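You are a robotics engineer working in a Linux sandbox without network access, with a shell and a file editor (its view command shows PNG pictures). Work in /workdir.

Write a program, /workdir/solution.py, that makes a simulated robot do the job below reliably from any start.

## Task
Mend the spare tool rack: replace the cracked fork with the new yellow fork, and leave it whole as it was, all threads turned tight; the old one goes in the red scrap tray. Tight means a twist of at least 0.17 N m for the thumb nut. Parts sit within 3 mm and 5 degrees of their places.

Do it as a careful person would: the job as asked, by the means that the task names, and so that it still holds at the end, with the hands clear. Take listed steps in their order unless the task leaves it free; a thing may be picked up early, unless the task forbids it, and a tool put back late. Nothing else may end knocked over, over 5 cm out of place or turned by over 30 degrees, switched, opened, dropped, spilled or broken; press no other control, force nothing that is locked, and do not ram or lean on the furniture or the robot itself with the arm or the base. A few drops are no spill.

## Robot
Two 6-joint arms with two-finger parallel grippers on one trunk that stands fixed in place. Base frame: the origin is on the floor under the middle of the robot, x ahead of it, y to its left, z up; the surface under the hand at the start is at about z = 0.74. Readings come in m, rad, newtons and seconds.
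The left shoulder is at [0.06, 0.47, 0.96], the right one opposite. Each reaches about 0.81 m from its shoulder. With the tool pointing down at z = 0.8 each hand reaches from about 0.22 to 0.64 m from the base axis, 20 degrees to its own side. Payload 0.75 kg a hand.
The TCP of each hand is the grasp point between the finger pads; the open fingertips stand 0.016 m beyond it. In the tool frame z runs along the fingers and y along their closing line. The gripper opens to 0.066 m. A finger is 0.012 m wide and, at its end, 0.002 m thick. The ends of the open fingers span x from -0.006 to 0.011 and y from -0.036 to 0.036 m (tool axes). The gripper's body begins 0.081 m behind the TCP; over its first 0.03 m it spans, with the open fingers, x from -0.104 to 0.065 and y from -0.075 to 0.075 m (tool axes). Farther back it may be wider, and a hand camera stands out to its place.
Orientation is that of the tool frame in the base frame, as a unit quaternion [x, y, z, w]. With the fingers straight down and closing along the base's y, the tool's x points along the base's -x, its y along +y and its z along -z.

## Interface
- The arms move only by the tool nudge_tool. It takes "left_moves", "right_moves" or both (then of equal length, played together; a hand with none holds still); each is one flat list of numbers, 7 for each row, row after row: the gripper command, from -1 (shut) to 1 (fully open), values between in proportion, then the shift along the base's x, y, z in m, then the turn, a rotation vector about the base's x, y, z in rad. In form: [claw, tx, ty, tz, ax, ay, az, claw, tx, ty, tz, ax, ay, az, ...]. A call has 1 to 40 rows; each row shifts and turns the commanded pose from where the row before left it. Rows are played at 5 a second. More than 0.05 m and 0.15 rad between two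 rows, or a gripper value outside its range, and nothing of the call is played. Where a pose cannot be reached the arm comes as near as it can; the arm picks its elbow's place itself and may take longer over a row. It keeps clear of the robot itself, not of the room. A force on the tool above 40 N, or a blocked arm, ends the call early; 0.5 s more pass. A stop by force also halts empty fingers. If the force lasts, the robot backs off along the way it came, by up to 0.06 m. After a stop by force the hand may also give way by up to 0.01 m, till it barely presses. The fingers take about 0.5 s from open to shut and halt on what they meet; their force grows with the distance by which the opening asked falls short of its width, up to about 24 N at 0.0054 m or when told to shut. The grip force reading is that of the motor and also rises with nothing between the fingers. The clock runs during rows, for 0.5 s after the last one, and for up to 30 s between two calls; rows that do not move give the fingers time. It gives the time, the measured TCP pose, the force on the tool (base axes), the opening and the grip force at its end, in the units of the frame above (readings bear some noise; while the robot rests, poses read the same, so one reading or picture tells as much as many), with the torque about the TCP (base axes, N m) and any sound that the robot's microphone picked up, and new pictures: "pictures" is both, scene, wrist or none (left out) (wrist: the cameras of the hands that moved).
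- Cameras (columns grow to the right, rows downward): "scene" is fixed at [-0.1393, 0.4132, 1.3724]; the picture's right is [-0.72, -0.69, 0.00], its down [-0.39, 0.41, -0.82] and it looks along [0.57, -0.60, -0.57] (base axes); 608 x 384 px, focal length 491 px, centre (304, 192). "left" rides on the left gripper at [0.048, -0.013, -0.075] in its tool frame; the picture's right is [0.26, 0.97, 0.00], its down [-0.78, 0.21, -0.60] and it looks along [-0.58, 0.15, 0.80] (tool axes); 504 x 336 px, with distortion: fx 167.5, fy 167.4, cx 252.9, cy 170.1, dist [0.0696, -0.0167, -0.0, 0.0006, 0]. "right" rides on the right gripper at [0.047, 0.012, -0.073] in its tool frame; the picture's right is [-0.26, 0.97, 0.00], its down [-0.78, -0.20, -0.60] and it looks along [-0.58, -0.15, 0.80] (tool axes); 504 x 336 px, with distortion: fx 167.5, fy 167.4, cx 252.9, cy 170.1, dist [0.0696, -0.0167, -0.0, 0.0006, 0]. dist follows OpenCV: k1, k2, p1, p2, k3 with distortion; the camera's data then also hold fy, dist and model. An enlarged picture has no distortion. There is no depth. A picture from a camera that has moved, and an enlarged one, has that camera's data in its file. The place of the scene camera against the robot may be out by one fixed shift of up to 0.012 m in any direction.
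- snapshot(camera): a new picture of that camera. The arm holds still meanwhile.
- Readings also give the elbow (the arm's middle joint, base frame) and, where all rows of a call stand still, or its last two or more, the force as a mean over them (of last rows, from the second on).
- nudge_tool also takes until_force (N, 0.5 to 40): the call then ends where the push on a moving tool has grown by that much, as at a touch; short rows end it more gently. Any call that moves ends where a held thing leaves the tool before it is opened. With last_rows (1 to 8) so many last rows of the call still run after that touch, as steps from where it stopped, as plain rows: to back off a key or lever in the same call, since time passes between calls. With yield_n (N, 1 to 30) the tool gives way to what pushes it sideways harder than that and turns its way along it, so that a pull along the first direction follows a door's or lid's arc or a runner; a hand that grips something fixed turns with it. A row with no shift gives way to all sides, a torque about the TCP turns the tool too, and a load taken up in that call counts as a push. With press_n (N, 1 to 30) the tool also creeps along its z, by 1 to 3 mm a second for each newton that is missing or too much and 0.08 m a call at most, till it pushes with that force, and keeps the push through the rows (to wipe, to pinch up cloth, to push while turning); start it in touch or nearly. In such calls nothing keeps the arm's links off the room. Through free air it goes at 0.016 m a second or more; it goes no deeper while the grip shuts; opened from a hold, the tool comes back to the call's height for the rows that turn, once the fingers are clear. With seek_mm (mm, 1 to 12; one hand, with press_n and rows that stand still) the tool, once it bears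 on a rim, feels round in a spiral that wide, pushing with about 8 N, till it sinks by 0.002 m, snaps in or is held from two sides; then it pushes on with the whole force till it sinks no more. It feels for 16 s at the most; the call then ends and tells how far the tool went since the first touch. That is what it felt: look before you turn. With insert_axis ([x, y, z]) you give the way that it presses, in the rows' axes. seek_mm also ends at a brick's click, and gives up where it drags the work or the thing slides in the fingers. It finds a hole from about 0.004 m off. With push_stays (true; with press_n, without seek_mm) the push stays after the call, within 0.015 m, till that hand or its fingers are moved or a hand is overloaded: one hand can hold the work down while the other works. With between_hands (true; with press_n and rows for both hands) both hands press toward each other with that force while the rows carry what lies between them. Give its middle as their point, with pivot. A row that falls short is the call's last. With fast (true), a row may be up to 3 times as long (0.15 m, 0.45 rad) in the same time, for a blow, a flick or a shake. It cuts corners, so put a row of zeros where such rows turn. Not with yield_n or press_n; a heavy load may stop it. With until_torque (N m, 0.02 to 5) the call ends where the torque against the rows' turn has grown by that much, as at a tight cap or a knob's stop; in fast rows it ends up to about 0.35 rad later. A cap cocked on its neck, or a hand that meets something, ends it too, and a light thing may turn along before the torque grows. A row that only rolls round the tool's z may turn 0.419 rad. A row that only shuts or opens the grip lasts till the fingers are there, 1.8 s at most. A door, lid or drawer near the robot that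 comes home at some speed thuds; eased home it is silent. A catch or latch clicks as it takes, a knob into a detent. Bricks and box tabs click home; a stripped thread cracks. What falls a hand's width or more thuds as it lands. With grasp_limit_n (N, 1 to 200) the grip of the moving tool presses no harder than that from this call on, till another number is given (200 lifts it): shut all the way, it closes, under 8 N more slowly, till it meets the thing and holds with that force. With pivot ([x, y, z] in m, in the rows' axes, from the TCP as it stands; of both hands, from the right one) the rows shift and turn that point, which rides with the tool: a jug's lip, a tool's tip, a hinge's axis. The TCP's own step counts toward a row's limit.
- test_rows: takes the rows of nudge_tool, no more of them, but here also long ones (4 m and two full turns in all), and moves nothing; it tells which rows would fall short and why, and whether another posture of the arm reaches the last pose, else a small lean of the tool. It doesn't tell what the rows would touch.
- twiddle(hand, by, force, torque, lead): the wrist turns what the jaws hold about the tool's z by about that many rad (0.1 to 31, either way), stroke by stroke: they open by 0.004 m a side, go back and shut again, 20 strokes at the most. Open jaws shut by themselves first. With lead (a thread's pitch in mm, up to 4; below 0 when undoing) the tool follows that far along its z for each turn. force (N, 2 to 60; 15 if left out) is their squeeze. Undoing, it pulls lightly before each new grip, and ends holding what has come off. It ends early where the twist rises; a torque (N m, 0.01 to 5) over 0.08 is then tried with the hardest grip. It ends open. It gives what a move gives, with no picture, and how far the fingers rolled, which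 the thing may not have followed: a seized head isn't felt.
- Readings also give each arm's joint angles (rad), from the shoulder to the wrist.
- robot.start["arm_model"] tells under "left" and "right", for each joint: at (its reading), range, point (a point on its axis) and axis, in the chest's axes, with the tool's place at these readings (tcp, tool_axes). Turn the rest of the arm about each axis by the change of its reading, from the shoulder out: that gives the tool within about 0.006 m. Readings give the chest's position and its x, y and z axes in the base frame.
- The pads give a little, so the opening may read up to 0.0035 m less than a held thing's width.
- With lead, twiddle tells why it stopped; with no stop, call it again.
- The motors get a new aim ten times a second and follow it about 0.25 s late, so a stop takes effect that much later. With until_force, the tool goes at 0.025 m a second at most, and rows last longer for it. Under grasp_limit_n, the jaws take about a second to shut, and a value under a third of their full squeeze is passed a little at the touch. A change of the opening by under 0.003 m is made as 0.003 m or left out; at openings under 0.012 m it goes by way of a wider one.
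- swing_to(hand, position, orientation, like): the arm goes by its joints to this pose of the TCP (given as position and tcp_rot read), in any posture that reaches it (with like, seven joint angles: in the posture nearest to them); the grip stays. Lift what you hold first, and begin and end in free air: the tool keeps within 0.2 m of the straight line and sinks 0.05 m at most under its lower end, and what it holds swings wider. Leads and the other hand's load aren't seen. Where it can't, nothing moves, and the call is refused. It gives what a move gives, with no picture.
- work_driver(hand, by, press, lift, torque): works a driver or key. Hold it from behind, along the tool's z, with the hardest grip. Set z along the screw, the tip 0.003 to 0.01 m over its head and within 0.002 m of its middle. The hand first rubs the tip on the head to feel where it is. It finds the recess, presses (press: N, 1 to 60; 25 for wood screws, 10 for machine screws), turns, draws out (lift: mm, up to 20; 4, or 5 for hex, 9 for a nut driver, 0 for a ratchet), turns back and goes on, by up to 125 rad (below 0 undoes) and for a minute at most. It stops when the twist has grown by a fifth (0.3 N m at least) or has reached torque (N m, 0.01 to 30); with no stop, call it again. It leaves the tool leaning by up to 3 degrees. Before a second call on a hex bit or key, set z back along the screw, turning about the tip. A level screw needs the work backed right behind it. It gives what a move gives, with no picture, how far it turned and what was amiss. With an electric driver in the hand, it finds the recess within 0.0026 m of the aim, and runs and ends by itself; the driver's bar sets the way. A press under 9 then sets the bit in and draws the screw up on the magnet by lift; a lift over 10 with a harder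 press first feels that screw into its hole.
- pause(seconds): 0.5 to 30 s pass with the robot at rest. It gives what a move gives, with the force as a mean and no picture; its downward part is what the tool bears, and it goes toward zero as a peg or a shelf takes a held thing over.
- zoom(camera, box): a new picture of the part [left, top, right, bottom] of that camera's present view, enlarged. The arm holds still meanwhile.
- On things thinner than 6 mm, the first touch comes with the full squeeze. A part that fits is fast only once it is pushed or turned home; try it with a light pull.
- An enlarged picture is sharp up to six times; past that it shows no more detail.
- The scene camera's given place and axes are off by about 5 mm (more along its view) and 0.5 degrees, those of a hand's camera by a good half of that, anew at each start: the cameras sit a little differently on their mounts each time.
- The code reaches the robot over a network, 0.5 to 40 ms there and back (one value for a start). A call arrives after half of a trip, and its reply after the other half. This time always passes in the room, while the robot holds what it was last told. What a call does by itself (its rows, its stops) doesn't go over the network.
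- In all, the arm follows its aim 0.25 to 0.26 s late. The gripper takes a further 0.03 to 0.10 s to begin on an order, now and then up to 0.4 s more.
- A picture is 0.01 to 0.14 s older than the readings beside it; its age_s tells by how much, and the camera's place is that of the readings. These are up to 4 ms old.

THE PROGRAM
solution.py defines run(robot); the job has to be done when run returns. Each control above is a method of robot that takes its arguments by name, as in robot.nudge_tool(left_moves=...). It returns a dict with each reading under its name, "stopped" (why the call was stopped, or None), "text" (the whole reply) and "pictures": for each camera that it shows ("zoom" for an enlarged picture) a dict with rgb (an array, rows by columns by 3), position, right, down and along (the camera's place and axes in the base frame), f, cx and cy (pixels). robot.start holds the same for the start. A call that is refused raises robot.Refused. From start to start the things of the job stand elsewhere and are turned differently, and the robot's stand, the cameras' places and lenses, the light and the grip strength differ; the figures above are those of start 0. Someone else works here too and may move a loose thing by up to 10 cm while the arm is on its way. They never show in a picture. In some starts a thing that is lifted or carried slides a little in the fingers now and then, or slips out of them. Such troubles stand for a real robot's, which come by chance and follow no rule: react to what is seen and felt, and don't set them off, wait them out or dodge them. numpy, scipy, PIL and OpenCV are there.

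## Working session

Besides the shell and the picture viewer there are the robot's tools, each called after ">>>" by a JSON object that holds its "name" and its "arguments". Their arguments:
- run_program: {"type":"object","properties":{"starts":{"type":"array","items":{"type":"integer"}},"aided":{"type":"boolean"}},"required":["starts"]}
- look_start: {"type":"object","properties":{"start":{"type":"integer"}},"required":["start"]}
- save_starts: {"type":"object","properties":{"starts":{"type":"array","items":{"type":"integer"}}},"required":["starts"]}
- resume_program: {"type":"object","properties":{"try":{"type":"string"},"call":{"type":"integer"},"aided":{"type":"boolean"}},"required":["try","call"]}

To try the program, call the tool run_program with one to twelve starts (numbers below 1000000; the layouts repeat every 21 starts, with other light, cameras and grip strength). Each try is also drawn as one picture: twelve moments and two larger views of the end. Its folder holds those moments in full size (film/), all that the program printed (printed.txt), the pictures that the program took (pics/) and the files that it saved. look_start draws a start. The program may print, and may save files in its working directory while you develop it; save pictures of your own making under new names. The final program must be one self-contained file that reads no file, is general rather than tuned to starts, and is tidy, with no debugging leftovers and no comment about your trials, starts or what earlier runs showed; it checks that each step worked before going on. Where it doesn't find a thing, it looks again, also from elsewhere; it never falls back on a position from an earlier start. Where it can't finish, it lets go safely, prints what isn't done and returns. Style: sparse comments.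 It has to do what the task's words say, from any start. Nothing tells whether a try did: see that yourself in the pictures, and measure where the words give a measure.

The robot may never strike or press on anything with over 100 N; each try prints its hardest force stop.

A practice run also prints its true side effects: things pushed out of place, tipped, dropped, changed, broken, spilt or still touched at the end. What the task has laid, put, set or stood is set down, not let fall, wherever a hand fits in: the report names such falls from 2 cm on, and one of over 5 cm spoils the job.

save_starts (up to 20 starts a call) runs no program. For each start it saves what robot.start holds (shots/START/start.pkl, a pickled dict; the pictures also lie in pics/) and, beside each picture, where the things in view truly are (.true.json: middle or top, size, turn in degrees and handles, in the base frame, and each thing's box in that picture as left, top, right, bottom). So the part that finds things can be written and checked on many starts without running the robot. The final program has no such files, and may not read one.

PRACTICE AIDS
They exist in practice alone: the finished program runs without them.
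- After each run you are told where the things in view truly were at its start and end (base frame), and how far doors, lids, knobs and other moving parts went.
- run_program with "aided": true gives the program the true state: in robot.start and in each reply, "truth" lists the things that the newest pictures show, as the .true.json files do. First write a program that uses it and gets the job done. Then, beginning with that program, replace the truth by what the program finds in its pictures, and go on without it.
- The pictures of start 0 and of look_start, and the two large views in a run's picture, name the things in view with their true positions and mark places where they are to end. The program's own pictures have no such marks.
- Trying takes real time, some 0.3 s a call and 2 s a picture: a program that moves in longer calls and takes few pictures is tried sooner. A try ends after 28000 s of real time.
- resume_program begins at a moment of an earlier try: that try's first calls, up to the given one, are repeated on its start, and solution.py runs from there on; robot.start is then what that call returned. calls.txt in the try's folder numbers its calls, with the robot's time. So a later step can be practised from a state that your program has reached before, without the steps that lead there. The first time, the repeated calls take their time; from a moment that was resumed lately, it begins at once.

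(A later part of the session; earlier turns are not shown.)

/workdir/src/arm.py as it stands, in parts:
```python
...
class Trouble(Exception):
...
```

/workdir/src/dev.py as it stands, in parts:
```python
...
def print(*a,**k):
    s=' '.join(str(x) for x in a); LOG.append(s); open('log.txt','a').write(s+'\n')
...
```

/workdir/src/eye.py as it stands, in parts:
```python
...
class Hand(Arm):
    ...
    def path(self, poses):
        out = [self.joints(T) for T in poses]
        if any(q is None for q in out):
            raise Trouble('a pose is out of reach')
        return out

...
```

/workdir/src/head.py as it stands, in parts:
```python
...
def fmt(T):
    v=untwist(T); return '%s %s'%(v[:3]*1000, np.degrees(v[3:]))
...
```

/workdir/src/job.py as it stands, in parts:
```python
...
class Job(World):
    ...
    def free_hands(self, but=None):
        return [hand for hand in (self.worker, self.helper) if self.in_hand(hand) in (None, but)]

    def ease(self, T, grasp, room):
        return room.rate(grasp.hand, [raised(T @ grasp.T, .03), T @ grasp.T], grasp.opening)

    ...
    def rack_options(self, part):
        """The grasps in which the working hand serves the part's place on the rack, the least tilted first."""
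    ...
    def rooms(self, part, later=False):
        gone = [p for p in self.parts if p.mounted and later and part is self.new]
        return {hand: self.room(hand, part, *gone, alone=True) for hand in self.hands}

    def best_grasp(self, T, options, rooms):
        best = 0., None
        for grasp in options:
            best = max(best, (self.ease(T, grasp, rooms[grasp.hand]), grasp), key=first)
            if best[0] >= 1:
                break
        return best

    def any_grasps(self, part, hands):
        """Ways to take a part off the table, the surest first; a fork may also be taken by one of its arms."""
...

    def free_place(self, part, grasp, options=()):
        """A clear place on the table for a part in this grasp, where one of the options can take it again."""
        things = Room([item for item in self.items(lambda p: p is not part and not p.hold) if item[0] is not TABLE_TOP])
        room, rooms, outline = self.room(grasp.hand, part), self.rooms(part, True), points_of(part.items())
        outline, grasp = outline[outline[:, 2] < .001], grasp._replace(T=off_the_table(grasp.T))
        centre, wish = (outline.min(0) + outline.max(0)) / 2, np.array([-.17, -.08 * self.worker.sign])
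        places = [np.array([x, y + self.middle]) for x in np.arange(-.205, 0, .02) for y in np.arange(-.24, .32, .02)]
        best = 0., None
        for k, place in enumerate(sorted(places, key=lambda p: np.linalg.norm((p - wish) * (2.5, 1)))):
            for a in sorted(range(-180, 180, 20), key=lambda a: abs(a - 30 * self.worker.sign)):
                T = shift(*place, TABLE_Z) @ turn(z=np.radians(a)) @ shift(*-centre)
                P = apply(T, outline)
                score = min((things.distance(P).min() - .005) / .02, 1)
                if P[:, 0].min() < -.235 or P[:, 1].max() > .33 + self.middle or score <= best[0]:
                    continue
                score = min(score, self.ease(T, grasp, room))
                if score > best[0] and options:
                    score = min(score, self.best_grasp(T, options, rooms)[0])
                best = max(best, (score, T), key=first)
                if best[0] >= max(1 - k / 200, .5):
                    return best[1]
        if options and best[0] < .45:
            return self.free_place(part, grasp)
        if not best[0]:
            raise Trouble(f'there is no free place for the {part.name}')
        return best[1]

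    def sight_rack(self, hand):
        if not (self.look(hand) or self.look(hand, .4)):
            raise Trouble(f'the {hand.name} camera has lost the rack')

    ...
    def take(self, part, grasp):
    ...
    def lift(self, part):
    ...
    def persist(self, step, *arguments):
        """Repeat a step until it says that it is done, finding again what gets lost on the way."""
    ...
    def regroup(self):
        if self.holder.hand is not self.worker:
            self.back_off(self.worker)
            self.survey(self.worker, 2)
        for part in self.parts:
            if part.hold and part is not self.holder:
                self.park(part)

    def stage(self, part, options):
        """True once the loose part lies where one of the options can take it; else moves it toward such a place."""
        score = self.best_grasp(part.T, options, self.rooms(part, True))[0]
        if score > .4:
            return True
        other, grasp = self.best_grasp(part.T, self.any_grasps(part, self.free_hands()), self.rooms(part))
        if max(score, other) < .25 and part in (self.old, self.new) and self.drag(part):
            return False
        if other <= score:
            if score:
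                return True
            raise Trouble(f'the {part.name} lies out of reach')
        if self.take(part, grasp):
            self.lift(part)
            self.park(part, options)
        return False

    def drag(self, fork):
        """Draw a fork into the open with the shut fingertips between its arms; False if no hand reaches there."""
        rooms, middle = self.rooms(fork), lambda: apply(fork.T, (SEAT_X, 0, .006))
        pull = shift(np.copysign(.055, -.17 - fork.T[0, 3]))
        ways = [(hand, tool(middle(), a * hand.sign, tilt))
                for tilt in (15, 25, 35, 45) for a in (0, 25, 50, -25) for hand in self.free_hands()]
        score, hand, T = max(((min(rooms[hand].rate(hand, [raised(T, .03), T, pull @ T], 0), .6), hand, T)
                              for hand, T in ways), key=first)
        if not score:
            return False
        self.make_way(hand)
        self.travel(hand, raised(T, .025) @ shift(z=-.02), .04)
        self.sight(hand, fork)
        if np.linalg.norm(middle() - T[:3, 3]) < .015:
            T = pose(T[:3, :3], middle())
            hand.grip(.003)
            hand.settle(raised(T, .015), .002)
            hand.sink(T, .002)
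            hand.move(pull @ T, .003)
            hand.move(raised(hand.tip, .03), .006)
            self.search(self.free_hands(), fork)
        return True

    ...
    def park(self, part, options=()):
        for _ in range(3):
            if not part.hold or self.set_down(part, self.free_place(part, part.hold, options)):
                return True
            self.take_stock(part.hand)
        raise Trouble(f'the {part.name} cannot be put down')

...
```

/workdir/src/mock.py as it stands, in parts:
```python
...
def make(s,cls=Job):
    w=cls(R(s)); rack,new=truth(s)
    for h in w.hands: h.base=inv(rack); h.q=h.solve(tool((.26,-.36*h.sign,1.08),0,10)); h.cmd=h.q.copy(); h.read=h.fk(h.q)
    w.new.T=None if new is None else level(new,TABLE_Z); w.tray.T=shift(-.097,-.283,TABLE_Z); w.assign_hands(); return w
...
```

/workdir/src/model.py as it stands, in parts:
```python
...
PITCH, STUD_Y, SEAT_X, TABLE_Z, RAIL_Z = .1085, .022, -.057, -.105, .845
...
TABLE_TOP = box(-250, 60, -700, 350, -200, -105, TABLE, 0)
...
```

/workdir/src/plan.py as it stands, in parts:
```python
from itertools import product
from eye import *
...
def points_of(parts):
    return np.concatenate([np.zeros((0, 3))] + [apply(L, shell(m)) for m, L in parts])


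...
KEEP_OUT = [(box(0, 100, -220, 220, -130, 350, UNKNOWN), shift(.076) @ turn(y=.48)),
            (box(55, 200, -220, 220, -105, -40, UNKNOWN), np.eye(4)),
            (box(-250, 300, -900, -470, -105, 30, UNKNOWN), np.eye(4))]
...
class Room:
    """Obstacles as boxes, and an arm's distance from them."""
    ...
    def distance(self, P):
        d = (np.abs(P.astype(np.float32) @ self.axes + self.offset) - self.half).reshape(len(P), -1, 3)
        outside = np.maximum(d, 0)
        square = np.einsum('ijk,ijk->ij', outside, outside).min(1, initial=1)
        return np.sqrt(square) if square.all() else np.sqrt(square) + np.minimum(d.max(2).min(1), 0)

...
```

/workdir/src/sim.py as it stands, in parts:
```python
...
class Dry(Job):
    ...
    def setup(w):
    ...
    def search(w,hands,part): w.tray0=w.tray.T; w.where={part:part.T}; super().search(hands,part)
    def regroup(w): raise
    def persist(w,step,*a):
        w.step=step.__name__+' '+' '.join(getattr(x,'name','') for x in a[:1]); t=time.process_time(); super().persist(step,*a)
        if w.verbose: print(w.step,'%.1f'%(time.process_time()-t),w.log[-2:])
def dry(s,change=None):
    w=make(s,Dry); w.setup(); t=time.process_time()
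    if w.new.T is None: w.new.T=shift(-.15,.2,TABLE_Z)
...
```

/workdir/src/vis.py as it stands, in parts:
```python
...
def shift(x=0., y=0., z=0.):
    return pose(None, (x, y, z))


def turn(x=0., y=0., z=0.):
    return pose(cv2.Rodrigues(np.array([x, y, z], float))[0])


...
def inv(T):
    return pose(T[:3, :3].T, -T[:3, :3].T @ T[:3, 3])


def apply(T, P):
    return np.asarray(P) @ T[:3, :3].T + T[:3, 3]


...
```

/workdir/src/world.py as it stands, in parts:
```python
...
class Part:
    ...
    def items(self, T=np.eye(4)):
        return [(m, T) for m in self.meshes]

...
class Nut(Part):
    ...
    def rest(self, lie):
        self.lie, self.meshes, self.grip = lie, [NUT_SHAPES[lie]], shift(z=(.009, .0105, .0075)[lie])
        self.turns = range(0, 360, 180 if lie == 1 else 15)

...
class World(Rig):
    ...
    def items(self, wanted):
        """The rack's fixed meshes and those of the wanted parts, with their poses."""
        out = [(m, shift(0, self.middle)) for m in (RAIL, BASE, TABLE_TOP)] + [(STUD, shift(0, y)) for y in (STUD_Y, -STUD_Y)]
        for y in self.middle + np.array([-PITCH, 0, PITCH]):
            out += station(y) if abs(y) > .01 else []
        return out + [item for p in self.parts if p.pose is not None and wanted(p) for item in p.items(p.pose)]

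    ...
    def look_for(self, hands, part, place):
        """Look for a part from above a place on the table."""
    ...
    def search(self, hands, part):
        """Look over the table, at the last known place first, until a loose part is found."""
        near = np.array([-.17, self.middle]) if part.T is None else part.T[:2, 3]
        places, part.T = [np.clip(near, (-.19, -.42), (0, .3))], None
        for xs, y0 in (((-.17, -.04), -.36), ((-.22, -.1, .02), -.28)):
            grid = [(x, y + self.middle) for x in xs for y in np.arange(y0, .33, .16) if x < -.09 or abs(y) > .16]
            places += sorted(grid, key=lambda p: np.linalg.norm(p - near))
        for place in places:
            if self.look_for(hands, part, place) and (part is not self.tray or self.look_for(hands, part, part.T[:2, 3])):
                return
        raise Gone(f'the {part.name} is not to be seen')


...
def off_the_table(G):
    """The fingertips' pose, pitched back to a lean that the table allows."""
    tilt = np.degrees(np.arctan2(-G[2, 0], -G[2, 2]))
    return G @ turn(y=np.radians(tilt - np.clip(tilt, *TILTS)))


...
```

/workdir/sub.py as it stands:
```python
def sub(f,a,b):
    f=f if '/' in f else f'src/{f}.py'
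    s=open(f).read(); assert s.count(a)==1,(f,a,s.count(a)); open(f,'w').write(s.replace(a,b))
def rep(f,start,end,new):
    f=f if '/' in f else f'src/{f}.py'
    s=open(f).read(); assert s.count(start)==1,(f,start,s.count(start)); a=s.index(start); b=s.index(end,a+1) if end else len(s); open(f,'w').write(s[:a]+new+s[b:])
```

```bash
cd /workdir && PYTHONPATH=. python3 - <<'EOF'
from sub import sub, rep
rep('src/job.py','    def free_place(','    def sight_rack','''    def places(self, part):
        """Clear poses on the table for a part, the handiest first, each with how clear it is."""
        things = Room([item for item in self.items(lambda p: p is not part and not p.hold) if item[0] is not TABLE_TOP])
        outline, side = points_of(part.items()), self.worker.sign
        outline = outline[outline[:, 2] < .001]
        centre, wish = (outline.min(0) + outline.max(0)) / 2, np.array([-.17, -.08 * side])
        grid = [np.array([x, y + self.middle]) for x in np.arange(-.205, 0, .02) for y in np.arange(-.24, .32, .02)]
        for place, a in product(sorted(grid, key=lambda p: np.linalg.norm((p - wish) * (2.5, 1))),
                                sorted(range(-180, 180, 20), key=lambda a: abs(a - 30 * side))):
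            T = shift(*place, TABLE_Z) @ turn(z=np.radians(a)) @ shift(*-centre)
            P = apply(T, outline)
            clear = min((things.distance(P).min() - .005) / .02, 1)
            if clear > 0 and P[:, 0].min() > -.235 and P[:, 1].max() < .33 + self.middle:
                yield clear, T

    def free_place(self, part, options=()):
        """A place to put a held part down, where one of the options can take it again."""
        grasp, best = part.hold._replace(T=off_the_table(part.hold.T)), (0., None)
        room, rooms = self.room(grasp.hand, part), self.rooms(part, True)
        for k, (score, T) in enumerate(self.places(part)):
            if score > best[0]:
                score = min(score, self.ease(T, grasp, room))
            if score > best[0] and options:
                score = min(score, self.best_grasp(T, options, rooms)[0])
            best = max(best, (score, T), key=first)
            if best[0] >= max(1 - k / 2000, .5):
                break
        if options and best[0] < .45:
            return self.free_place(part)
        if not best[0]:
            raise Trouble(f'there is no free place for the {part.name}')
        return best[1]

''')
sub('src/job.py','self.free_place(part, part.hold, options)','self.free_place(part, options)')
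sub('src/job.py','self.room(hand, part, *gone, alone=True) for hand','self.room(hand, part, *gone, alone=self.holder.hand is not self.other(hand)) for hand')
rep('src/job.py','    def stage(self','    def drag(','''    def stage(self, part, options):
        """True once the loose part lies where one of the options can take it; else moves it toward such a place."""
        now, later = self.rooms(part), self.rooms(part, True)
        score = self.best_grasp(part.T, options, later)[0]
        if score > .4:
            return True
        goals = list(islice((T for clear, T in islice(self.places(part), 0, None, 7)
                             if clear > .5 and self.best_grasp(T, options, later)[0] > .5), 12))
        grasps = self.any_grasps(part, self.free_hands())
        onward = [grasp for grasp in grasps if any(self.ease(T, grasp, now[grasp.hand]) > .5 for T in goals)]
        other, grasp = self.best_grasp(part.T, onward, now)
        if other < .25:
            (other, grasp), options = self.best_grasp(part.T, grasps, now), onward
        if max(score, other) < .25 and part in (self.old, self.new) and self.drag(part):
            return False
        if score >= other * bool(onward):
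            if score:
                return True
            raise Trouble(f'the {part.name} lies out of reach')
        if self.take(part, grasp):
            self.lift(part)
            self.park(part, options)
        return False

''')
sub('src/plan.py','from itertools import product','from itertools import islice, product')
sub('src/world.py','''            if self.look_for(hands, part, place) and (part is not self.tray or self.look_for(hands, part, part.T[:2, 3])):
                return
''','''            for again in range(4):
                if not self.look_for(hands, part, place):
                    break
                place, moved = part.T[:2, 3], np.linalg.norm(part.T[:2, 3] - place)
                if again and moved < .015:
                    return
''')
sub('src/sim.py','    def regroup(w): raise\n','''    def regroup(w): raise
    def drag(w,fork):
        ok=super().drag(fork); w.log.append(f'drag {ok}')
        if ok: fork.T=shift(np.copysign(.04,-.17-fork.T[0,3]))@fork.T
        return ok
''')
EOF
cat > /tmp/mc.py <<'EOF'
import sys; sys.path.insert(0,'src')
from sim import *
from multiprocessing import Pool
def fork(a):
    s,k=a; w=make(s,Dry); w.setup(); rng=np.random.default_rng([s,k]); T0=w.new.T
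    things=Room([i for i in w.items(lambda p:p is not w.new) if i[0] is not TABLE_TOP]+KEEP_OUT)
    while k:
        a=rng.uniform(0,7); r=rng.uniform(.03,.1); c=shift(-.018)
        T=shift(r*np.cos(a),r*np.sin(a))@T0@c@turn(z=rng.uniform(-.5,.5))@inv(c)
        P=apply(T,points_of(w.new.items())); m=(T@c)[:3,3]
        if not(things.distance(P).min()<.003 or m[0]<-.22 or m[1]>.33 or m[0]>.1): w.new.T=T; break
    p=fmt(w.new.T); t=time.process_time()
    try: w.persist(w.stage,w.new,w.rack_options(w.new)); res='ok'
    except Trouble as e: res=f'FAIL {e}'
    return f'{s} {k} {res} {p} cpu {time.process_time()-t:.0f} worst {w.worst[0]*1000:.0f} '+' '.join(w.log[:12])
def nut(a):
    s,k=a; w=make(s,Dry); w.setup(); rng=np.random.default_rng([s,k])
    w.persist(w.stage,w.new,w.rack_options(w.new)); w.persist(w.pull_holder); w.persist(w.offer_holder); w.persist(w.hand_over,w.helper); w.persist(w.hold_aside)
    for part in (*w.nuts,w.strip,w.old): w.persist(w.dismount,part)
    w.persist(w.mount,w.new); w.persist(w.mount,w.strip); out=[]; n=w.nuts[0]; q=w.worker.q.copy()
    things=Room([i for i in w.items(lambda p:p is not n) if i[0] is not TABLE_TOP]+KEEP_OUT)
    for k in range(6):
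        while True:
            T=shift(rng.uniform(-.23,-.05),rng.uniform(-.12,.12)-.05*w.worker.sign,TABLE_Z)@turn(z=rng.uniform(0,7))
            if things.distance(T[None,:3,3]).min()>.012: break
        n.T,n.hold=T,None; n.rest([0,1,1,1,2,2][k]); w.log=[]; w.worst=1,None; w.worker.q=q; t=time.process_time()
        try: w.persist(w.fetch,n,w.rack_options(n)); res='ok'
        except Trouble as e: res=f'FAIL {e}'
        out.append(f'{s} lie {[0,1,1,1,2,2][k]} {res} {fmt(T)} cpu {time.process_time()-t:.0f} worst {w.worst[0]*1000:.0f} '+' '.join(w.log[:12]))
    return '\n'.join(out)
if __name__=='__main__':
    f=eval(sys.argv[1]); ks=eval(sys.argv[2]); ss=eval(sys.argv[3]) if len(sys.argv)>3 else range(21)
    with Pool(2) as p:
        for o in p.imap(f,[(s,k) for s in ss for k in ks]): print(o,flush=True)
EOF
OMP_NUM_THREADS=1 timeout 570 python3 /tmp/mc.py fork "range(5)" > /tmp/mcf.txt; wc -l /tmp/mcf.txt; grep -c " ok " /tmp/mcf.txt; grep "FAIL\|drag\|new.*new" /tmp/mcf.txt | cut -c1-200
```

```text
107 /tmp/mcf.txt
99
0 1 FAIL the new fork lies out of reach [ -82.5   97.7 -105. ] [  0.    0.  -51.1] cpu 4 worst 1000 drag False
0 2 ok [ -92.4  117.4 -105. ] [  0.    0.  -45.9] cpu 16 worst 12 drag True l:new (-178,-96)
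7 1 ok [-120.4  161.3 -105. ] [  0.    0.  100.2] cpu 8 worst 16 l:new (-183,-47) r:new (-193,24)
7 2 ok [-177.7  240.8 -105. ] [  0.    0.  142.9] cpu 6 worst 17 l:new (-193,-44) r:new (-136,-104)
8 1 FAIL there is no free way [ -76.7   20.6 -105. ] [ 0.   0.  -6.6] cpu 10 worst 9 r:new (-138,-56)
14 0 ok [-140.2  179.9 -105. ] [  0.   0. 154.] cpu 12 worst 11 l:new (-158,156) l:new (-136,184)
14 2 ok [-142.7  123.7 -105. ] [  0.    0.  147.3] cpu 12 worst 5 drag False l:new (-200,67)
15 0 FAIL there is no free way [-138.5   21.6 -105. ] [  -0.   -0. -166.] cpu 12 worst 1 l:new (-136,184)
16 1 FAIL the new fork lies out of reach [-130.6  -67.5 -105. ] [  -0.    -0.  -109.2] cpu 6 worst 1000 drag False
16 2 FAIL the new fork lies out of reach [-112.2  -18.7 -105. ] [  -0.   -0. -110.] cpu 6 worst 1000 drag False
16 3 FAIL the new fork lies out of reach [ -99.1  -11.9 -105. ] [  0.    0.  -79.5] cpu 6 worst 1000 drag False
16 4 ok [-147.5 -114.1 -105. ] [  -0.    -0.  -120.1] cpu 23 worst 12 l:new (-191,-76) l:new (-193,-15)
18 3 ok [-103.   -2. -105.] [  -0.    -0.  -107.8] cpu 9 worst 14 drag True drag True r:new (-136,-104)
18 4 ok [-135.6    0.  -105. ] [  -0.    -0.  -121.8] cpu 7 worst 18 drag True r:new (-178,-116)
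```

```bash
cd /workdir; wc -l src/*.py; cat src/job.py
```

```text
   144 src/arm.py
    26 src/dbg.py
    41 src/dev.py
   137 src/eye.py
    58 src/find.py
    48 src/head.py
   917 src/job.py
    30 src/kin.py
    11 src/main.py
     6 src/main_dev.py
    26 src/mock.py
    64 src/model.py
    10 src/ovl.py
   107 src/plan.py
    62 src/sim.py
   278 src/vis.py
   283 src/world.py
  2248 total
from world import *

STUD_TOP, THREAD_TOP, LEAD, TIGHT = .028, .0232, .001, .25
# The fingers settle on the nut's ribs, so it turns by whole notches (degrees).
NOTCH, SIDE_TILT, NUT_OPENING, HOLDER_WEIGHT = 45, 5, .034, 4.5
LOOSE, IN_HAND = spread_of(.005, .005, .003, .015, .015, .06), spread_of(.003, .001, .003, .05, .1, .03)
ON_STUD, IN_FORK = spread_of(.0003, .0003, .003, .002, .002, .002), spread_of(.008, .001, .001, .01, .01, .001)
HANGING = spread_of(.005, .005, .004, .04, .04, .001)
PROBES = [(0, 0), (0, 0), (1.5, 0), (-1.5, 0), (0, 1.5), (0, -1.5), (3, 0), (-3, 0), (2, 2), (-2, -2), (2, -2), (-2, 2)]


def azimuth_of(T):
    return np.arctan2(-T[0, 1], T[1, 1])


class Job(World):
    worker = helper = None

    def assign_hands(self):
        left, right = [self.lever(hand, shift()) for hand in self.hands]
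        self.worker = self.hands[0] if left < right - .04 else self.hands[1]
        self.helper = self.other(self.worker)
        for nut in self.nuts:
            nut.stroke = self.plan_strokes(nut)

    def lever(self, hand, T):
        return np.linalg.norm((apply(twist(hand.x[:6]) @ hand.base, hand.shoulder) - T[:3, 3])[:2])

    def free_hands(self, but=None):
        return [hand for hand in (self.worker, self.helper) if self.in_hand(hand) in (None, but)]

    def ease(self, T, grasp, room):
        return room.rate(grasp.hand, [raised(T @ grasp.T, .03), T @ grasp.T], grasp.opening)

    def station_room(self, *skip):
        return self.room(self.worker, self.old, self.new, self.strip, self.holder, *skip, alone=True)

    def rack_options(self, part):
        """The grasps in which the working hand serves the part's place on the rack, the least tilted first."""
        if part in self.nuts:
            return [part.grasp(self.worker, part.stroke[0], a) for a in part.turns]
        room = self.station_room(*self.nuts)
        scores = {t: min(self.ease(part.home, part.grasp(self.worker, t), room), .7) for t in range(12, 44, 2)}
        if not max(scores.values()):
            raise Trouble(f'the place of the {part.name} is out of reach')
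        tilts = [t for t in scores if scores[t] >= max(scores.values())]
        return [part.grasp(self.worker, t, a) for t in tilts[:10:3] for a in part.turns]

    def rooms(self, part, later=False):
        gone = [p for p in self.parts if p.mounted and later and part is self.new]
        return {hand: self.room(hand, part, *gone, alone=self.holder.hand is not self.other(hand)) for hand in self.hands}

    def best_grasp(self, T, options, rooms):
        best = 0., None
        for grasp in options:
            best = max(best, (self.ease(T, grasp, rooms[grasp.hand]), grasp), key=first)
            if best[0] >= 1:
                break
        return best

    def any_grasps(self, part, hands):
        """Ways to take a part off the table, the surest first; a fork may also be taken by one of its arms."""
        tilts = 12, 0, 24, -15, 36, -30, 46
        if part not in (self.old, self.new):
            return [part.grasp(hand, tilt, a) for tilt in tilts for a in part.turns for hand in hands]
        leans = [tool((0, 0, 0), a, tilt) for tilt in tilts for a in (0, 180)]
        arms = [(shift(-.054 + .014 * min(L[0, 2], 0), y, .005) @ L, .013) for L in leans for y in (-.0255, .0255)]
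        across = [(shift(x, 0, .0045) @ L, part.width) for L in leans for x in (-.01, -.035, .015)]
        return [Grasp(hand, *way) for way in arms + across for hand in hands]

    def places(self, part):
        """Clear poses on the table for a part, the handiest first, each with how clear it is."""
        things = Room([item for item in self.items(lambda p: p is not part and not p.hold) if item[0] is not TABLE_TOP])
        outline, side = points_of(part.items()), self.worker.sign
        outline = outline[outline[:, 2] < .001]
        centre, wish = (outline.min(0) + outline.max(0)) / 2, np.array([-.17, -.08 * side])
        grid = [np.array([x, y + self.middle]) for x in np.arange(-.205, 0, .02) for y in np.arange(-.24, .32, .02)]
        for place, a in product(sorted(grid, key=lambda p: np.linalg.norm((p - wish) * (2.5, 1))),
                                sorted(range(-180, 180, 20), key=lambda a: abs(a - 30 * side))):
            T = shift(*place, TABLE_Z) @ turn(z=np.radians(a)) @ shift(*-centre)
            P = apply(T, outline)
            clear = min((things.distance(P).min() - .005) / .02, 1)
            if clear > 0 and P[:, 0].min() > -.235 and P[:, 1].max() < .33 + self.middle:
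                yield clear, T

    def free_place(self, part, options=()):
        """A place to put a held part down, where one of the options can take it again."""
        grasp, best = part.hold._replace(T=off_the_table(part.hold.T)), (0., None)
        room, rooms = self.room(grasp.hand, part), self.rooms(part, True)
        for k, (score, T) in enumerate(self.places(part)):
            if score > best[0]:
                score = min(score, self.ease(T, grasp, room))
            if score > best[0] and options:
                score = min(score, self.best_grasp(T, options, rooms)[0])
            best = max(best, (score, T), key=first)
            if best[0] >= max(1 - k / 2000, .5):
                break
        if options and best[0] < .45:
            return self.free_place(part)
        if not best[0]:
            raise Trouble(f'there is no free place for the {part.name}')
        return best[1]

    def sight_rack(self, hand):
        if not (self.look(hand) or self.look(hand, .4)):
            raise Trouble(f'the {hand.name} camera has lost the rack')

    def sight(self, hand, part):
        """Bring the hand's and the part's poses into agreement with a picture."""
        if part.mounted:
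            return self.sight_rack(hand)
        T, share = self.measure(hand, part, LOOSE)
        if share < .6:
            if part is self.tray or not self.spot(hand, part, hand.look(FULL)):
                raise Lost(part)
            return
        part.T = T

    def inspect(self, part, firm=True):
        """Measure anew how a part lies in the fingers."""
        T, share = self.measure(part.hand, part, IN_HAND, .008, firm)
        if share > .5:
            part.hold = part.hold._replace(T=inv(T) @ part.hand.tip)
        return share > .5

    def approach(self, hand, T, width):
        """Travel to T, or as far back along the fingers as there is room for."""
        room = self.room(hand)
        for ahead in (0, .015, .03, .045):
            if room.rate(hand, [T @ shift(z=ahead)], width) > .3:
                break
        else:
            ahead = 0
        self.travel(hand, T @ shift(z=ahead), width)

    def take(self, part, grasp):
        hand, hover = grasp.hand, part.height + .005 - grasp.T[2, 3]
        self.make_way(hand)
        for attempt in range(6):
            before = part.T
            for back in (.06, .025, 0)[min(attempt, 1):]:
                G = raised(part.T @ grasp.T, hover) @ shift(z=-back)
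                if back:
                    self.approach(hand, G, grasp.opening)
                else:
                    hand.settle(G, .001)
                self.sight(hand, part)
                if gap(before, part.T)[0] > .02 or gap(before, part.T)[1] > .2:
                    return False
            G = part.T @ grasp.T
            hand.sink(raised(G, hover - .001))
            hand.move(G, .003)
            self.note('down', hand, G, part)
            if hand.tip[2, 3] - G[2, 3] < .0035:
                hand.settle(G, .0012, tries=2)
                if abs(hand.grip(0) - grasp.width + .0005) < .003:
                    self.attach(part, grasp)
                    return True
                hand.grip(grasp.opening)
            hand.move(raised(hand.tip, .02), .005)
        raise Trouble(f'the fingers do not get hold of the {part.name}')

    def attach(self, part, grasp):
        miss = inv(grasp.T) @ inv(part.T) @ grasp.hand.tip
        miss[1, 3] = 0
        part.hold = grasp._replace(T=grasp.T @ miss)

    def lift(self, part):
        hand, start, width, push = part.hand, part.hand.tip, part.hand.width, 0
        top, risen = STUD_TOP + .008 - part.T[2, 3] if part.mounted else .012, 0.
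        while risen < top - .005:
            if push > 6:
                raise Trouble(f'the {part.name} is stuck')
            hand.move(raised(start, min(risen + .013, top)), .003 if part.mounted else .006, force=(0, 0, push))
            self.check_hold(hand)
            self.note('lift', hand, start, part)
            if part.mounted and hand.width < width - .0025:
                raise Trouble(f'a finger has slid off the {part.name}')
            before, risen = risen, hand.tip[2, 3] - start[2, 3]
            push += 3 * (risen < before + .003)
        self.inspect(part, part.mounted)
        part.mounted = False
        self.note('held', hand, start, part)

    def aim(self, part, T):
        """The hand's pose that brings a held part to T, pitched as little as its reach demands."""
        for pitch in (0, -2, 2, -4, 4, -7, 7, -10, 10, -15, 15, -22, 22):
            G = off_the_table(T @ part.hold.T) @ turn(y=np.radians(pitch))
            if all(part.hand.joints(raised(G, h)) is not None for h in (-.004, .03)):
                return G
        raise Trouble(f'the place for the {part.name} is out of reach')

    def lower(self, hand, G, depth):
        """Let the hand down from G by up to depth; True if it comes to rest on something."""
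        for drop in np.arange(.004, depth + .008, .004):
            before = hand.tip[2, 3]
            hand.move(raised(G, -drop), .004)
            self.check_hold(hand)
            if hand.tip[2, 3] > max(G[2, 3] - drop + .004, before - .0015):
                return True
        return False

    def release(self, part):
        grasp = part.hold
        grasp.hand.relax()
        part.T, part.hold = part.T if part.mounted else part.pose, None
        grasp.hand.grip(grasp.opening)

    def set_down(self, part, T):
        """Put a held part down at T; False if something is in the way."""
        hand, clear = part.hand, .03 if T[2, 3] < TABLE_Z + .001 else .045
        self.make_way(hand)
        self.travel(hand, raised(self.aim(part, T), clear))
        self.inspect(part, False)
        G = self.aim(part, T)
        hand.settle(raised(G, clear - .018), .002)
        touched = self.lower(hand, raised(G, clear - .018), clear)
        self.note(f'set {touched}', hand, G, part)
        if hand.tip[2, 3] > G[2, 3] + .007:
            hand.move(raised(G, clear), .006)
            return False
        self.release(part)
        part.T = level(part.T, min(T[2, 3], TABLE_Z + .002))
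        hand.move(raised(G, clear), .006)
        self.sight(hand, part)
        self.note('lies', hand, G, part)
        return True

    def persist(self, step, *arguments):
        """Repeat a step until it says that it is done, finding again what gets lost on the way."""
        setbacks = 0
        for _ in range(14):
            try:
                if step(*arguments):
                    return
            except Lost as lost:
                print(lost)
                self.recover(lost.part)
            except Gone:
                raise
            except Trouble as trouble:
                setbacks += 1
                if setbacks > 2:
                    raise
                print(trouble)
                self.regroup()
        raise Trouble(f'{step.__name__} fails time and again')

    def recover(self, part):
        if part is self.holder:
            raise Gone('the tool holder is lost')
        if not self.free_hands():
            self.park(self.in_hand(self.worker))
        near = part.home is not None and np.linalg.norm((part.T - part.home)[:2, 3]) < .03
        part.mounted = False
        if not (near and self.on_studs(part)):
            self.search(self.free_hands(), part)

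    def on_studs(self, part):
        """True if a close look shows the part on its studs."""
        hand, last, grasp = self.worker, part.T, self.rack_options(part)[0]
        part.T = part.home
        G = part.grasp(hand, *part.stroke[:2]).T if part in self.nuts else grasp.T
        self.make_way(hand)
        self.travel(hand, shift(*part.home[:2, 3], STUD_TOP + .008) @ G @ shift(z=-.02), OPEN)
        self.sight_rack(hand)
        best = .5, last
        for z in np.linspace(part.home[2, 3], THREAD_TOP, 3) if part in self.nuts else [part.home[2, 3]]:
            part.T = shift(*part.home[:2, 3], z)
            T, share = self.measure(hand, part, ON_STUD, firm=True)
            best = max(best, (share * (abs(T[2, 3] - z) < .003), part.T), key=first)
        part.T, part.mounted = best[1], best[1] is not last
        return part.mounted

    def back_off(self, hand):
        """Take a hand off the work, leaving there what is not yet free of it."""
        part = self.in_hand(hand)
        if part and part.mounted:
            self.release(part)
        elif not part:
            hand.relax()
            hand.grip(min(hand.width + .012, OPEN))
        hand.move(hand.tip @ shift(z=-.04), .008)

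    def regroup(self):
        if self.holder.hand is not self.worker:
            self.back_off(self.worker)
            self.survey(self.worker, 2)
        for part in self.parts:
            if part.hold and part is not self.holder:
                self.park(part)

    def stage(self, part, options):
        """True once the loose part lies where one of the options can take it; else moves it toward such a place."""
        now, later = self.rooms(part), self.rooms(part, True)
        score = self.best_grasp(part.T, options, later)[0]
        if score > .4:
            return True
        goals = list(islice((T for clear, T in islice(self.places(part), 0, None, 7)
                             if clear > .5 and self.best_grasp(T, options, later)[0] > .5), 12))
        grasps = self.any_grasps(part, self.free_hands())
        onward = [grasp for grasp in grasps if any(self.ease(T, grasp, now[grasp.hand]) > .5 for T in goals)]
        other, grasp = self.best_grasp(part.T, onward, now)
        if other < .25:
            (other, grasp), options = self.best_grasp(part.T, grasps, now), onward
        if max(score, other) < .25 and part in (self.old, self.new) and self.drag(part):
            return False
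        if score >= other * bool(onward):
            if score:
                return True
            raise Trouble(f'the {part.name} lies out of reach')
        if self.take(part, grasp):
            self.lift(part)
            self.park(part, options)
        return False

    def drag(self, fork):
        """Draw a fork into the open with the shut fingertips between its arms; False if no hand reaches there."""
< truncated lines 338-633 >
... self.holder.hold.T, .008)]
        if any(q is None for q in path) or abs(np.diff([hand.q] + path, axis=0)).max() > .2:
            return None
        room, load = self.room(hand), points_of(self.held(hand))
        if all(room.clearance(hand, q, hand.width, load) > .008 for q in path[len(path) // 4:]):
            return path

    def offer_holder(self):
        """Bring the holder to where the other hand can bear it."""
        hand, helper = self.worker, self.helper
        places = [shift(x, -helper.sign * y, .01) @ turn(z=np.radians(hand.sign * a))
                  for y in np.arange(0, .25, .03) for x in (-.17, -.2) for a in (0, 20, -20, 40, 60)]
        for T in sorted(places, key=lambda T: round(max(self.lever(helper, T), .54), 2)):
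            path = self.glide(hand, T)
            if path and self.knob_grasp(T, path[-1])[0] > .7:
                done = hand.follow(path)
                self.check_hold(hand)
                self.inspect(self.holder)
                return done
        raise Trouble('there is no room to hand the tool holder over')

    def knob_grasp(self, T, worker_at=None):
        hand = self.helper
        room = self.room(hand, self.holder, other_at=worker_at)
        inward = apply(hand.base, hand.shoulder) - T[:3, 3]
        azimuth = np.degrees(np.arctan2(-inward[1], -inward[0]))
        options = [inv(T) @ tool(apply(T, (0, 0, KNOB_Z)), azimuth + a * hand.sign, tilt) @ shift(z=.009)
                   for tilt in (30, 38, 22) for a in (0, 20, -20, 40, -40)]
        return max(((room.rate(hand, [T @ G, T @ G @ shift(z=-.06)], .04), Grasp(hand, G, .0105)) for G in options), key=first)

    def hand_over(self, hand):
        holder, giver = self.holder, self.other(hand)
        if holder.hand is hand:
            return True
        score, grasp = (1, self.low_grasp) if hand is self.worker else self.knob_grasp(holder.pose)
        if not score:
            raise Trouble('the other hand does not reach the tool holder')
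        self.travel(hand, holder.pose @ grasp.T @ shift(z=-.06), grasp.opening + .008)
        self.look(hand)
        for back in (.025, 0):
            self.check_hold(giver)
            T, share = self.measure(hand, holder, HANGING)
            T = T if share > .4 else holder.pose
            hand.settle(T @ grasp.T @ shift(z=-back), .0012)
        self.note('true at', hand, T @ grasp.T, holder)
        if not self.grip_holder(grasp):
            return False
        self.note('true gripped', hand, T @ grasp.T, holder)
        giver.load, hand.load = 0., HOLDER_WEIGHT
        hand.relax()
        self.release(holder)
        holder.T = T
        self.attach(holder, grasp)
        self.meeting = hand.tip
        giver.grip(giver.width + .008)
        giver.move(giver.tip @ shift(z=-.07), .008)
        self.check_hold(hand)
        self.note('true handed', hand, T @ grasp.T, holder)
        return True

    def hold_aside(self):
        hand = self.helper
        room, load = self.room(hand, alone=True), points_of(self.held(hand))
        places = [shift(x, self.middle - hand.sign * y, .02) for y in np.arange(.4, .1, -.02) for x in (-.17, -.2, -.14)]
        for place in sorted(places, key=lambda T: round(max(self.lever(hand, T), .55), 2)):
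            T = shift(*(place - self.holder.pose)[:3, 3]) @ hand.tip
            if place[1, 3] < .29 + self.middle and room.rate(hand, [T], hand.width) >= 1 \
                    and room.distance(apply(T, load)).min() > .02:
                self.travel(hand, T)
                self.note('parked', hand, T, self.holder)
                return True
        raise Trouble('there is no room to hold the tool holder aside')

    def bring_holder(self):
        if self.holder.hand is self.helper:
            self.make_way(self.helper)
            self.travel(self.helper, self.meeting)
        return self.hand_over(self.worker)

    def hang_holder(self):
        """Slide the holder between the fork's prongs until they bear it."""
        hand, holder = self.worker, self.holder
        at = lambda x, z=0.: shift(x, 0, .0015 + z) @ holder.hold.T
        self.make_way(hand)
        self.inspect(holder, False)
        hand.move(at(-.15, .005), .008)
        self.note('true', hand, at(-.15, .005), holder)
        for z in np.array([0, 0, 0, 1, -1, 0, 1, -1, 2, -2, 3, -3]) * MM:
            hand.settle(at(-.125, z), .002)
            self.check_hold(hand)
            self.sight_rack(hand)
            self.inspect(holder)
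            hand.settle(at(-.11, z), .0006)
            self.note('true before', hand, at(-.11, z), holder)
            for x in (-.1, -.091, -.083):
                hand.move(at(x, z), .004)
                self.check_hold(hand)
                self.note(f'true {x}', hand, at(x, z), holder)
            self.inspect(holder)
            if holder.pose[0, 3] > -.09 and abs(holder.pose[2, 3]) < .004 and holder.pose[2, 2] > .99:
                hand.load = 0.
                self.release(holder)
                holder.T = shift(holder.T[0, 3])
                hand.grip(.05)
                hand.move(hand.tip @ shift(z=-.06), .008)
                self.note('true back', hand, hand.tip, holder)
                return True
            hand.move(at(-.125, z), .004)
        raise Trouble('the tool holder does not go between the prongs')

    def push_holder(self):
        """Push the holder past the fork's noses by its flange, slantwise down so that its front edge does not dig in."""
        hand, holder = self.worker, self.holder
        at = lambda x: tool((x - FLAT, 0, .0105), 0, 58)
        x, force = holder.T[0, 3] - .006, 0
        self.travel(hand, at(x) @ shift(z=-.035), .012)
        self.sight_rack(hand)
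        hand.settle(at(x), .001)
        while force < (4 if x > SEAT_X - .008 else 14) and x < SEAT_X + .002:
            hand.move(at(x + .0025), .003, force=force * hand.base[:3, :3].T @ (1, 0, -.5))
            self.note(f'push {force}', hand, at(x), holder)
            last, x = x, hand.tip[0, 3] + FLAT
            force += 1.5 * (x < last + .001)
        hand.relax()
        holder.T = shift(min(x, SEAT_X))
        hand.move(hand.tip @ shift(z=-.03), .005)

    def holder_yaw(self, hand):
        """How far the holder is turned, by the straight edge that the flat gives to the top of its flange."""
        view = self.close_up(hand, [(HOLDER[1], self.holder.T)], .004)
        r, y = np.meshgrid(np.arange(FLAT - .003, FLAT + .003, .0002), np.linspace(-.009, .009, 37))
        strip, back, edge = np.stack([-r, y, np.full_like(r, .012)], -1), inv(hand.tip @ hand.mount) @ self.holder.T, {}
        for a in np.arange(-50, 50.1, .5):
            uv = view.project(apply(back @ turn(z=np.radians(a)), strip))
            profile = map_coordinates(view.bright, uv.T[::-1], order=1, mode='nearest').mean(1)
            edge[a] = (profile[:-2] - profile[2:]).max()
        return max(edge, key=edge.get)

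    def seat_holder(self):
        """True once the holder is seen in its seat and turned as it was; else pushes it home or turns it."""
        hand, holder = self.worker, self.holder
        room = self.room(hand, holder, alone=True)
        at = lambda tilt, azimuth, back=0.: tool(apply(holder.T, (0, 0, .04)), azimuth, tilt) @ shift(z=.004 - back)
        tilt, azimuth = max(product((25, 32, 40), np.array([15, 30, 0]) * hand.sign), key=lambda way: room.rate(
            hand, [at(way[0], way[1] + a, back) for a in (-15, 15) for back in (0, .05)], .04))
        self.make_way(hand)
        self.travel(hand, at(tilt, azimuth, .05), .04)
        self.sight_rack(hand)
        for x in (holder.T[0, 3], SEAT_X, -.066, -.075, -.084):
            holder.T = shift(x)
            T, share = self.measure(hand, holder, IN_FORK)
            if share > .5:
                break
        else:
            raise Trouble('the tool holder is not seen in the fork')
        holder.T = shift(*T[:2, 3])
        if holder.T[0, 3] < SEAT_X - .002:
            self.push_holder()
            return False
        yaw = self.holder_yaw(hand)
        self.note(f'true yaw {yaw}', hand, hand.tip, holder)
        holder.mounted = abs(yaw) < 2.2
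        if not holder.mounted:
            half = np.clip(yaw / 2, -15, 15)
            hand.move(at(tilt, azimuth + half, .02), .008)
            hand.settle(at(tilt, azimuth + half))
            hand.grip(0)
            hand.move(at(tilt, azimuth - half), .001)
            hand.relax()
            hand.grip(.04)
            hand.move(at(tilt, azimuth - half, .05), .008)
        return holder.mounted

    def return_holder(self):
        for step in (self.bring_holder, self.hang_holder, self.seat_holder):
            self.persist(step)

    def lay_holder(self):
        """Stand the holder on a clear part of the table and let it over, turning in the fingers, until it lies."""
        hand, holder = self.holder.hand, self.holder
        if not hand:
            return
        things = Room([item for item in self.items(lambda p: not p.hold) if item[0] is not TABLE_TOP])
        room, length = self.room(hand), holder.hold.T[2, 3] + .075
        for x, y, a in product((-.13, -.17, -.21, -.07, -.01), np.arange(-.44, .44, .02) * hand.sign, (60, 90, 30, 0)):
            foot = shift(x, y + self.middle, TABLE_Z) @ turn(z=np.radians(a * hand.sign))
            grips = [apply(foot @ turn(y=-t), (0, 0, length)) for t in np.linspace(0, np.arccos(.024 / length), 16)]
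            arc = [tool(p, a * hand.sign, np.degrees(np.arccos(-hand.tip[2, 2]))) for p in grips]
            axis = np.linspace(foot[:3, 3], grips[-1], 8)
            if things.distance(axis).min() > .03 and (axis[:, :2] > (-.22, -.44)).all() \
                    and axis[:, 1].max() < .31 + self.middle and room.rate(hand, arc[::5], hand.width) > .3:
                self.make_way(hand)
                self.travel(hand, raised(arc[0], .015))
                self.lower(hand, hand.tip, .015)
                hand.load /= 2
                hand.follow(hand.path(arc[1:]))
                hand.load = 0.
                self.release(holder)
                holder.T = None
                return hand.move(raised(hand.tip, .06), .01)

    def tray_place(self, grasp, room=None, leans=(0, 12, -12)):
        """Where the cracked fork goes in the tray; if that is far off, it is let down on its near edge first."""
        room = room or self.room(grasp.hand, self.old, alone=not self.held(self.other(grasp.hand)))
        middle = shift(-points_of(self.old.items())[:, 0].mean())
        places = [self.tray.T @ shift(z=.002 + .032 * abs(lean)) @ turn(x=lean) @ turn(z=np.radians(a + b)) @ middle
                  for lean in np.radians(leans) for b in (0, 10, -10) for a in (0, 180)]
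        return max(((min(self.ease(T, grasp, room), .55), T) for T in places), key=first)

    def tray_options(self, hands):
        rooms = {hand: self.room(hand, self.old, alone=True) for hand in hands}
        return [grasp for grasp in self.any_grasps(self.old, hands) if self.tray_place(grasp, rooms[grasp.hand], [0])[0] > .5]

    def scrapped(self):
        if self.old.hold or self.old.T is None or self.tray.T is None:
            return False
        return (abs(apply(inv(self.tray.T) @ self.old.T, OLD_FORK.verts)[:, :2]) < (.079, .061)).all()

    def discard(self):
        old, tray = self.old, self.tray
        if self.scrapped():
            return True
        if not old.hold and not self.fetch(old, self.tray_options(self.free_hands())):
            return False
        hand = old.hand
        score, T = self.tray_place(old.hold)
        if not score:
            self.park(old, self.tray_options(self.hands))
            return False
        self.make_way(hand)
        self.travel(hand, raised(self.aim(old, T), .05))
        self.sight(hand, tray)
        if not self.set_down(old, self.tray_place(old.hold)[1]):
            raise Lost(tray)
        self.sight(hand, tray)
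        return self.scrapped()

    def put_away(self):
        """Take the cracked fork to the tray, or else to the table until a hand that reaches the tray is free."""
        if self.old.hold and self.tray_place(self.old.hold)[0] > .5:
            return self.discard()
        return self.park(self.old, self.tray_options(self.hands))

    def prepare(self):
        for hand in self.hands:
            hand.swing(hand.solve(stand_by(hand)))
        for hand in self.hands * 2:
            if hand.name not in self.orange and self.find_rack(hand):
                self.survey(hand, 5)
                self.withdraw(hand)
        if len(self.orange) < 2:
            raise Trouble('the hand cameras do not find the rack with its cracked fork')
        self.assign_hands()
        for part in (self.tray, self.new):
            self.search(self.free_hands(), part)

    def mend(self):
        self.prepare()
        self.persist(self.stage, self.new, self.rack_options(self.new))
        self.persist(self.pull_holder)
        self.persist(self.offer_holder)
        self.persist(self.hand_over, self.helper)
        self.persist(self.hold_aside)
        for part in (*self.nuts, self.strip, self.old):
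            self.persist(self.dismount, part)
        self.persist(self.mount, self.new)
        self.persist(self.mount, self.strip)
        for nut in self.nuts:
            self.persist(self.tighten, nut)
        self.return_holder()
        self.persist(self.discard)
        for hand in self.hands:
            self.withdraw(hand)

    def clear(self, hand):
        part = self.in_hand(hand)
        if part and not part.mounted:
            self.lower(hand, hand.tip, .2)
            self.release(part)
        self.back_off(hand)
        self.withdraw(hand)

    def give_up(self):
        """Put down what is held, the holder into the fork if that is clamped, and take the hands away."""
        loose = [part for part in self.parts if part.hold and not part.mounted]
        steps = [(self.persist, self.park, part) for part in loose if part is not self.holder]
        if self.holder in loose:
            steps += [(self.return_holder,)] * any(nut.tight for nut in self.nuts) + [(self.lay_holder,)]
        for step, *arguments in steps + [(self.clear, hand) for hand in (self.worker, self.helper) if hand]:
            try:
                step(*arguments)
            except Exception as trouble:
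                print(trouble)

    def undone(self):
        states = {'the cracked fork is not in the scrap tray': self.scrapped(),
                  'the new fork is not on the rack': self.new.mounted,
                  'the clamp strip is not in its place': self.strip.mounted,
                  'the thumb nuts are not both tight': all(nut.tight for nut in self.nuts),
                  'the tool holder is not in its seat': self.holder.mounted}
        return [what for what, done in states.items() if not done]

    def note(self, *arguments):
        pass
```

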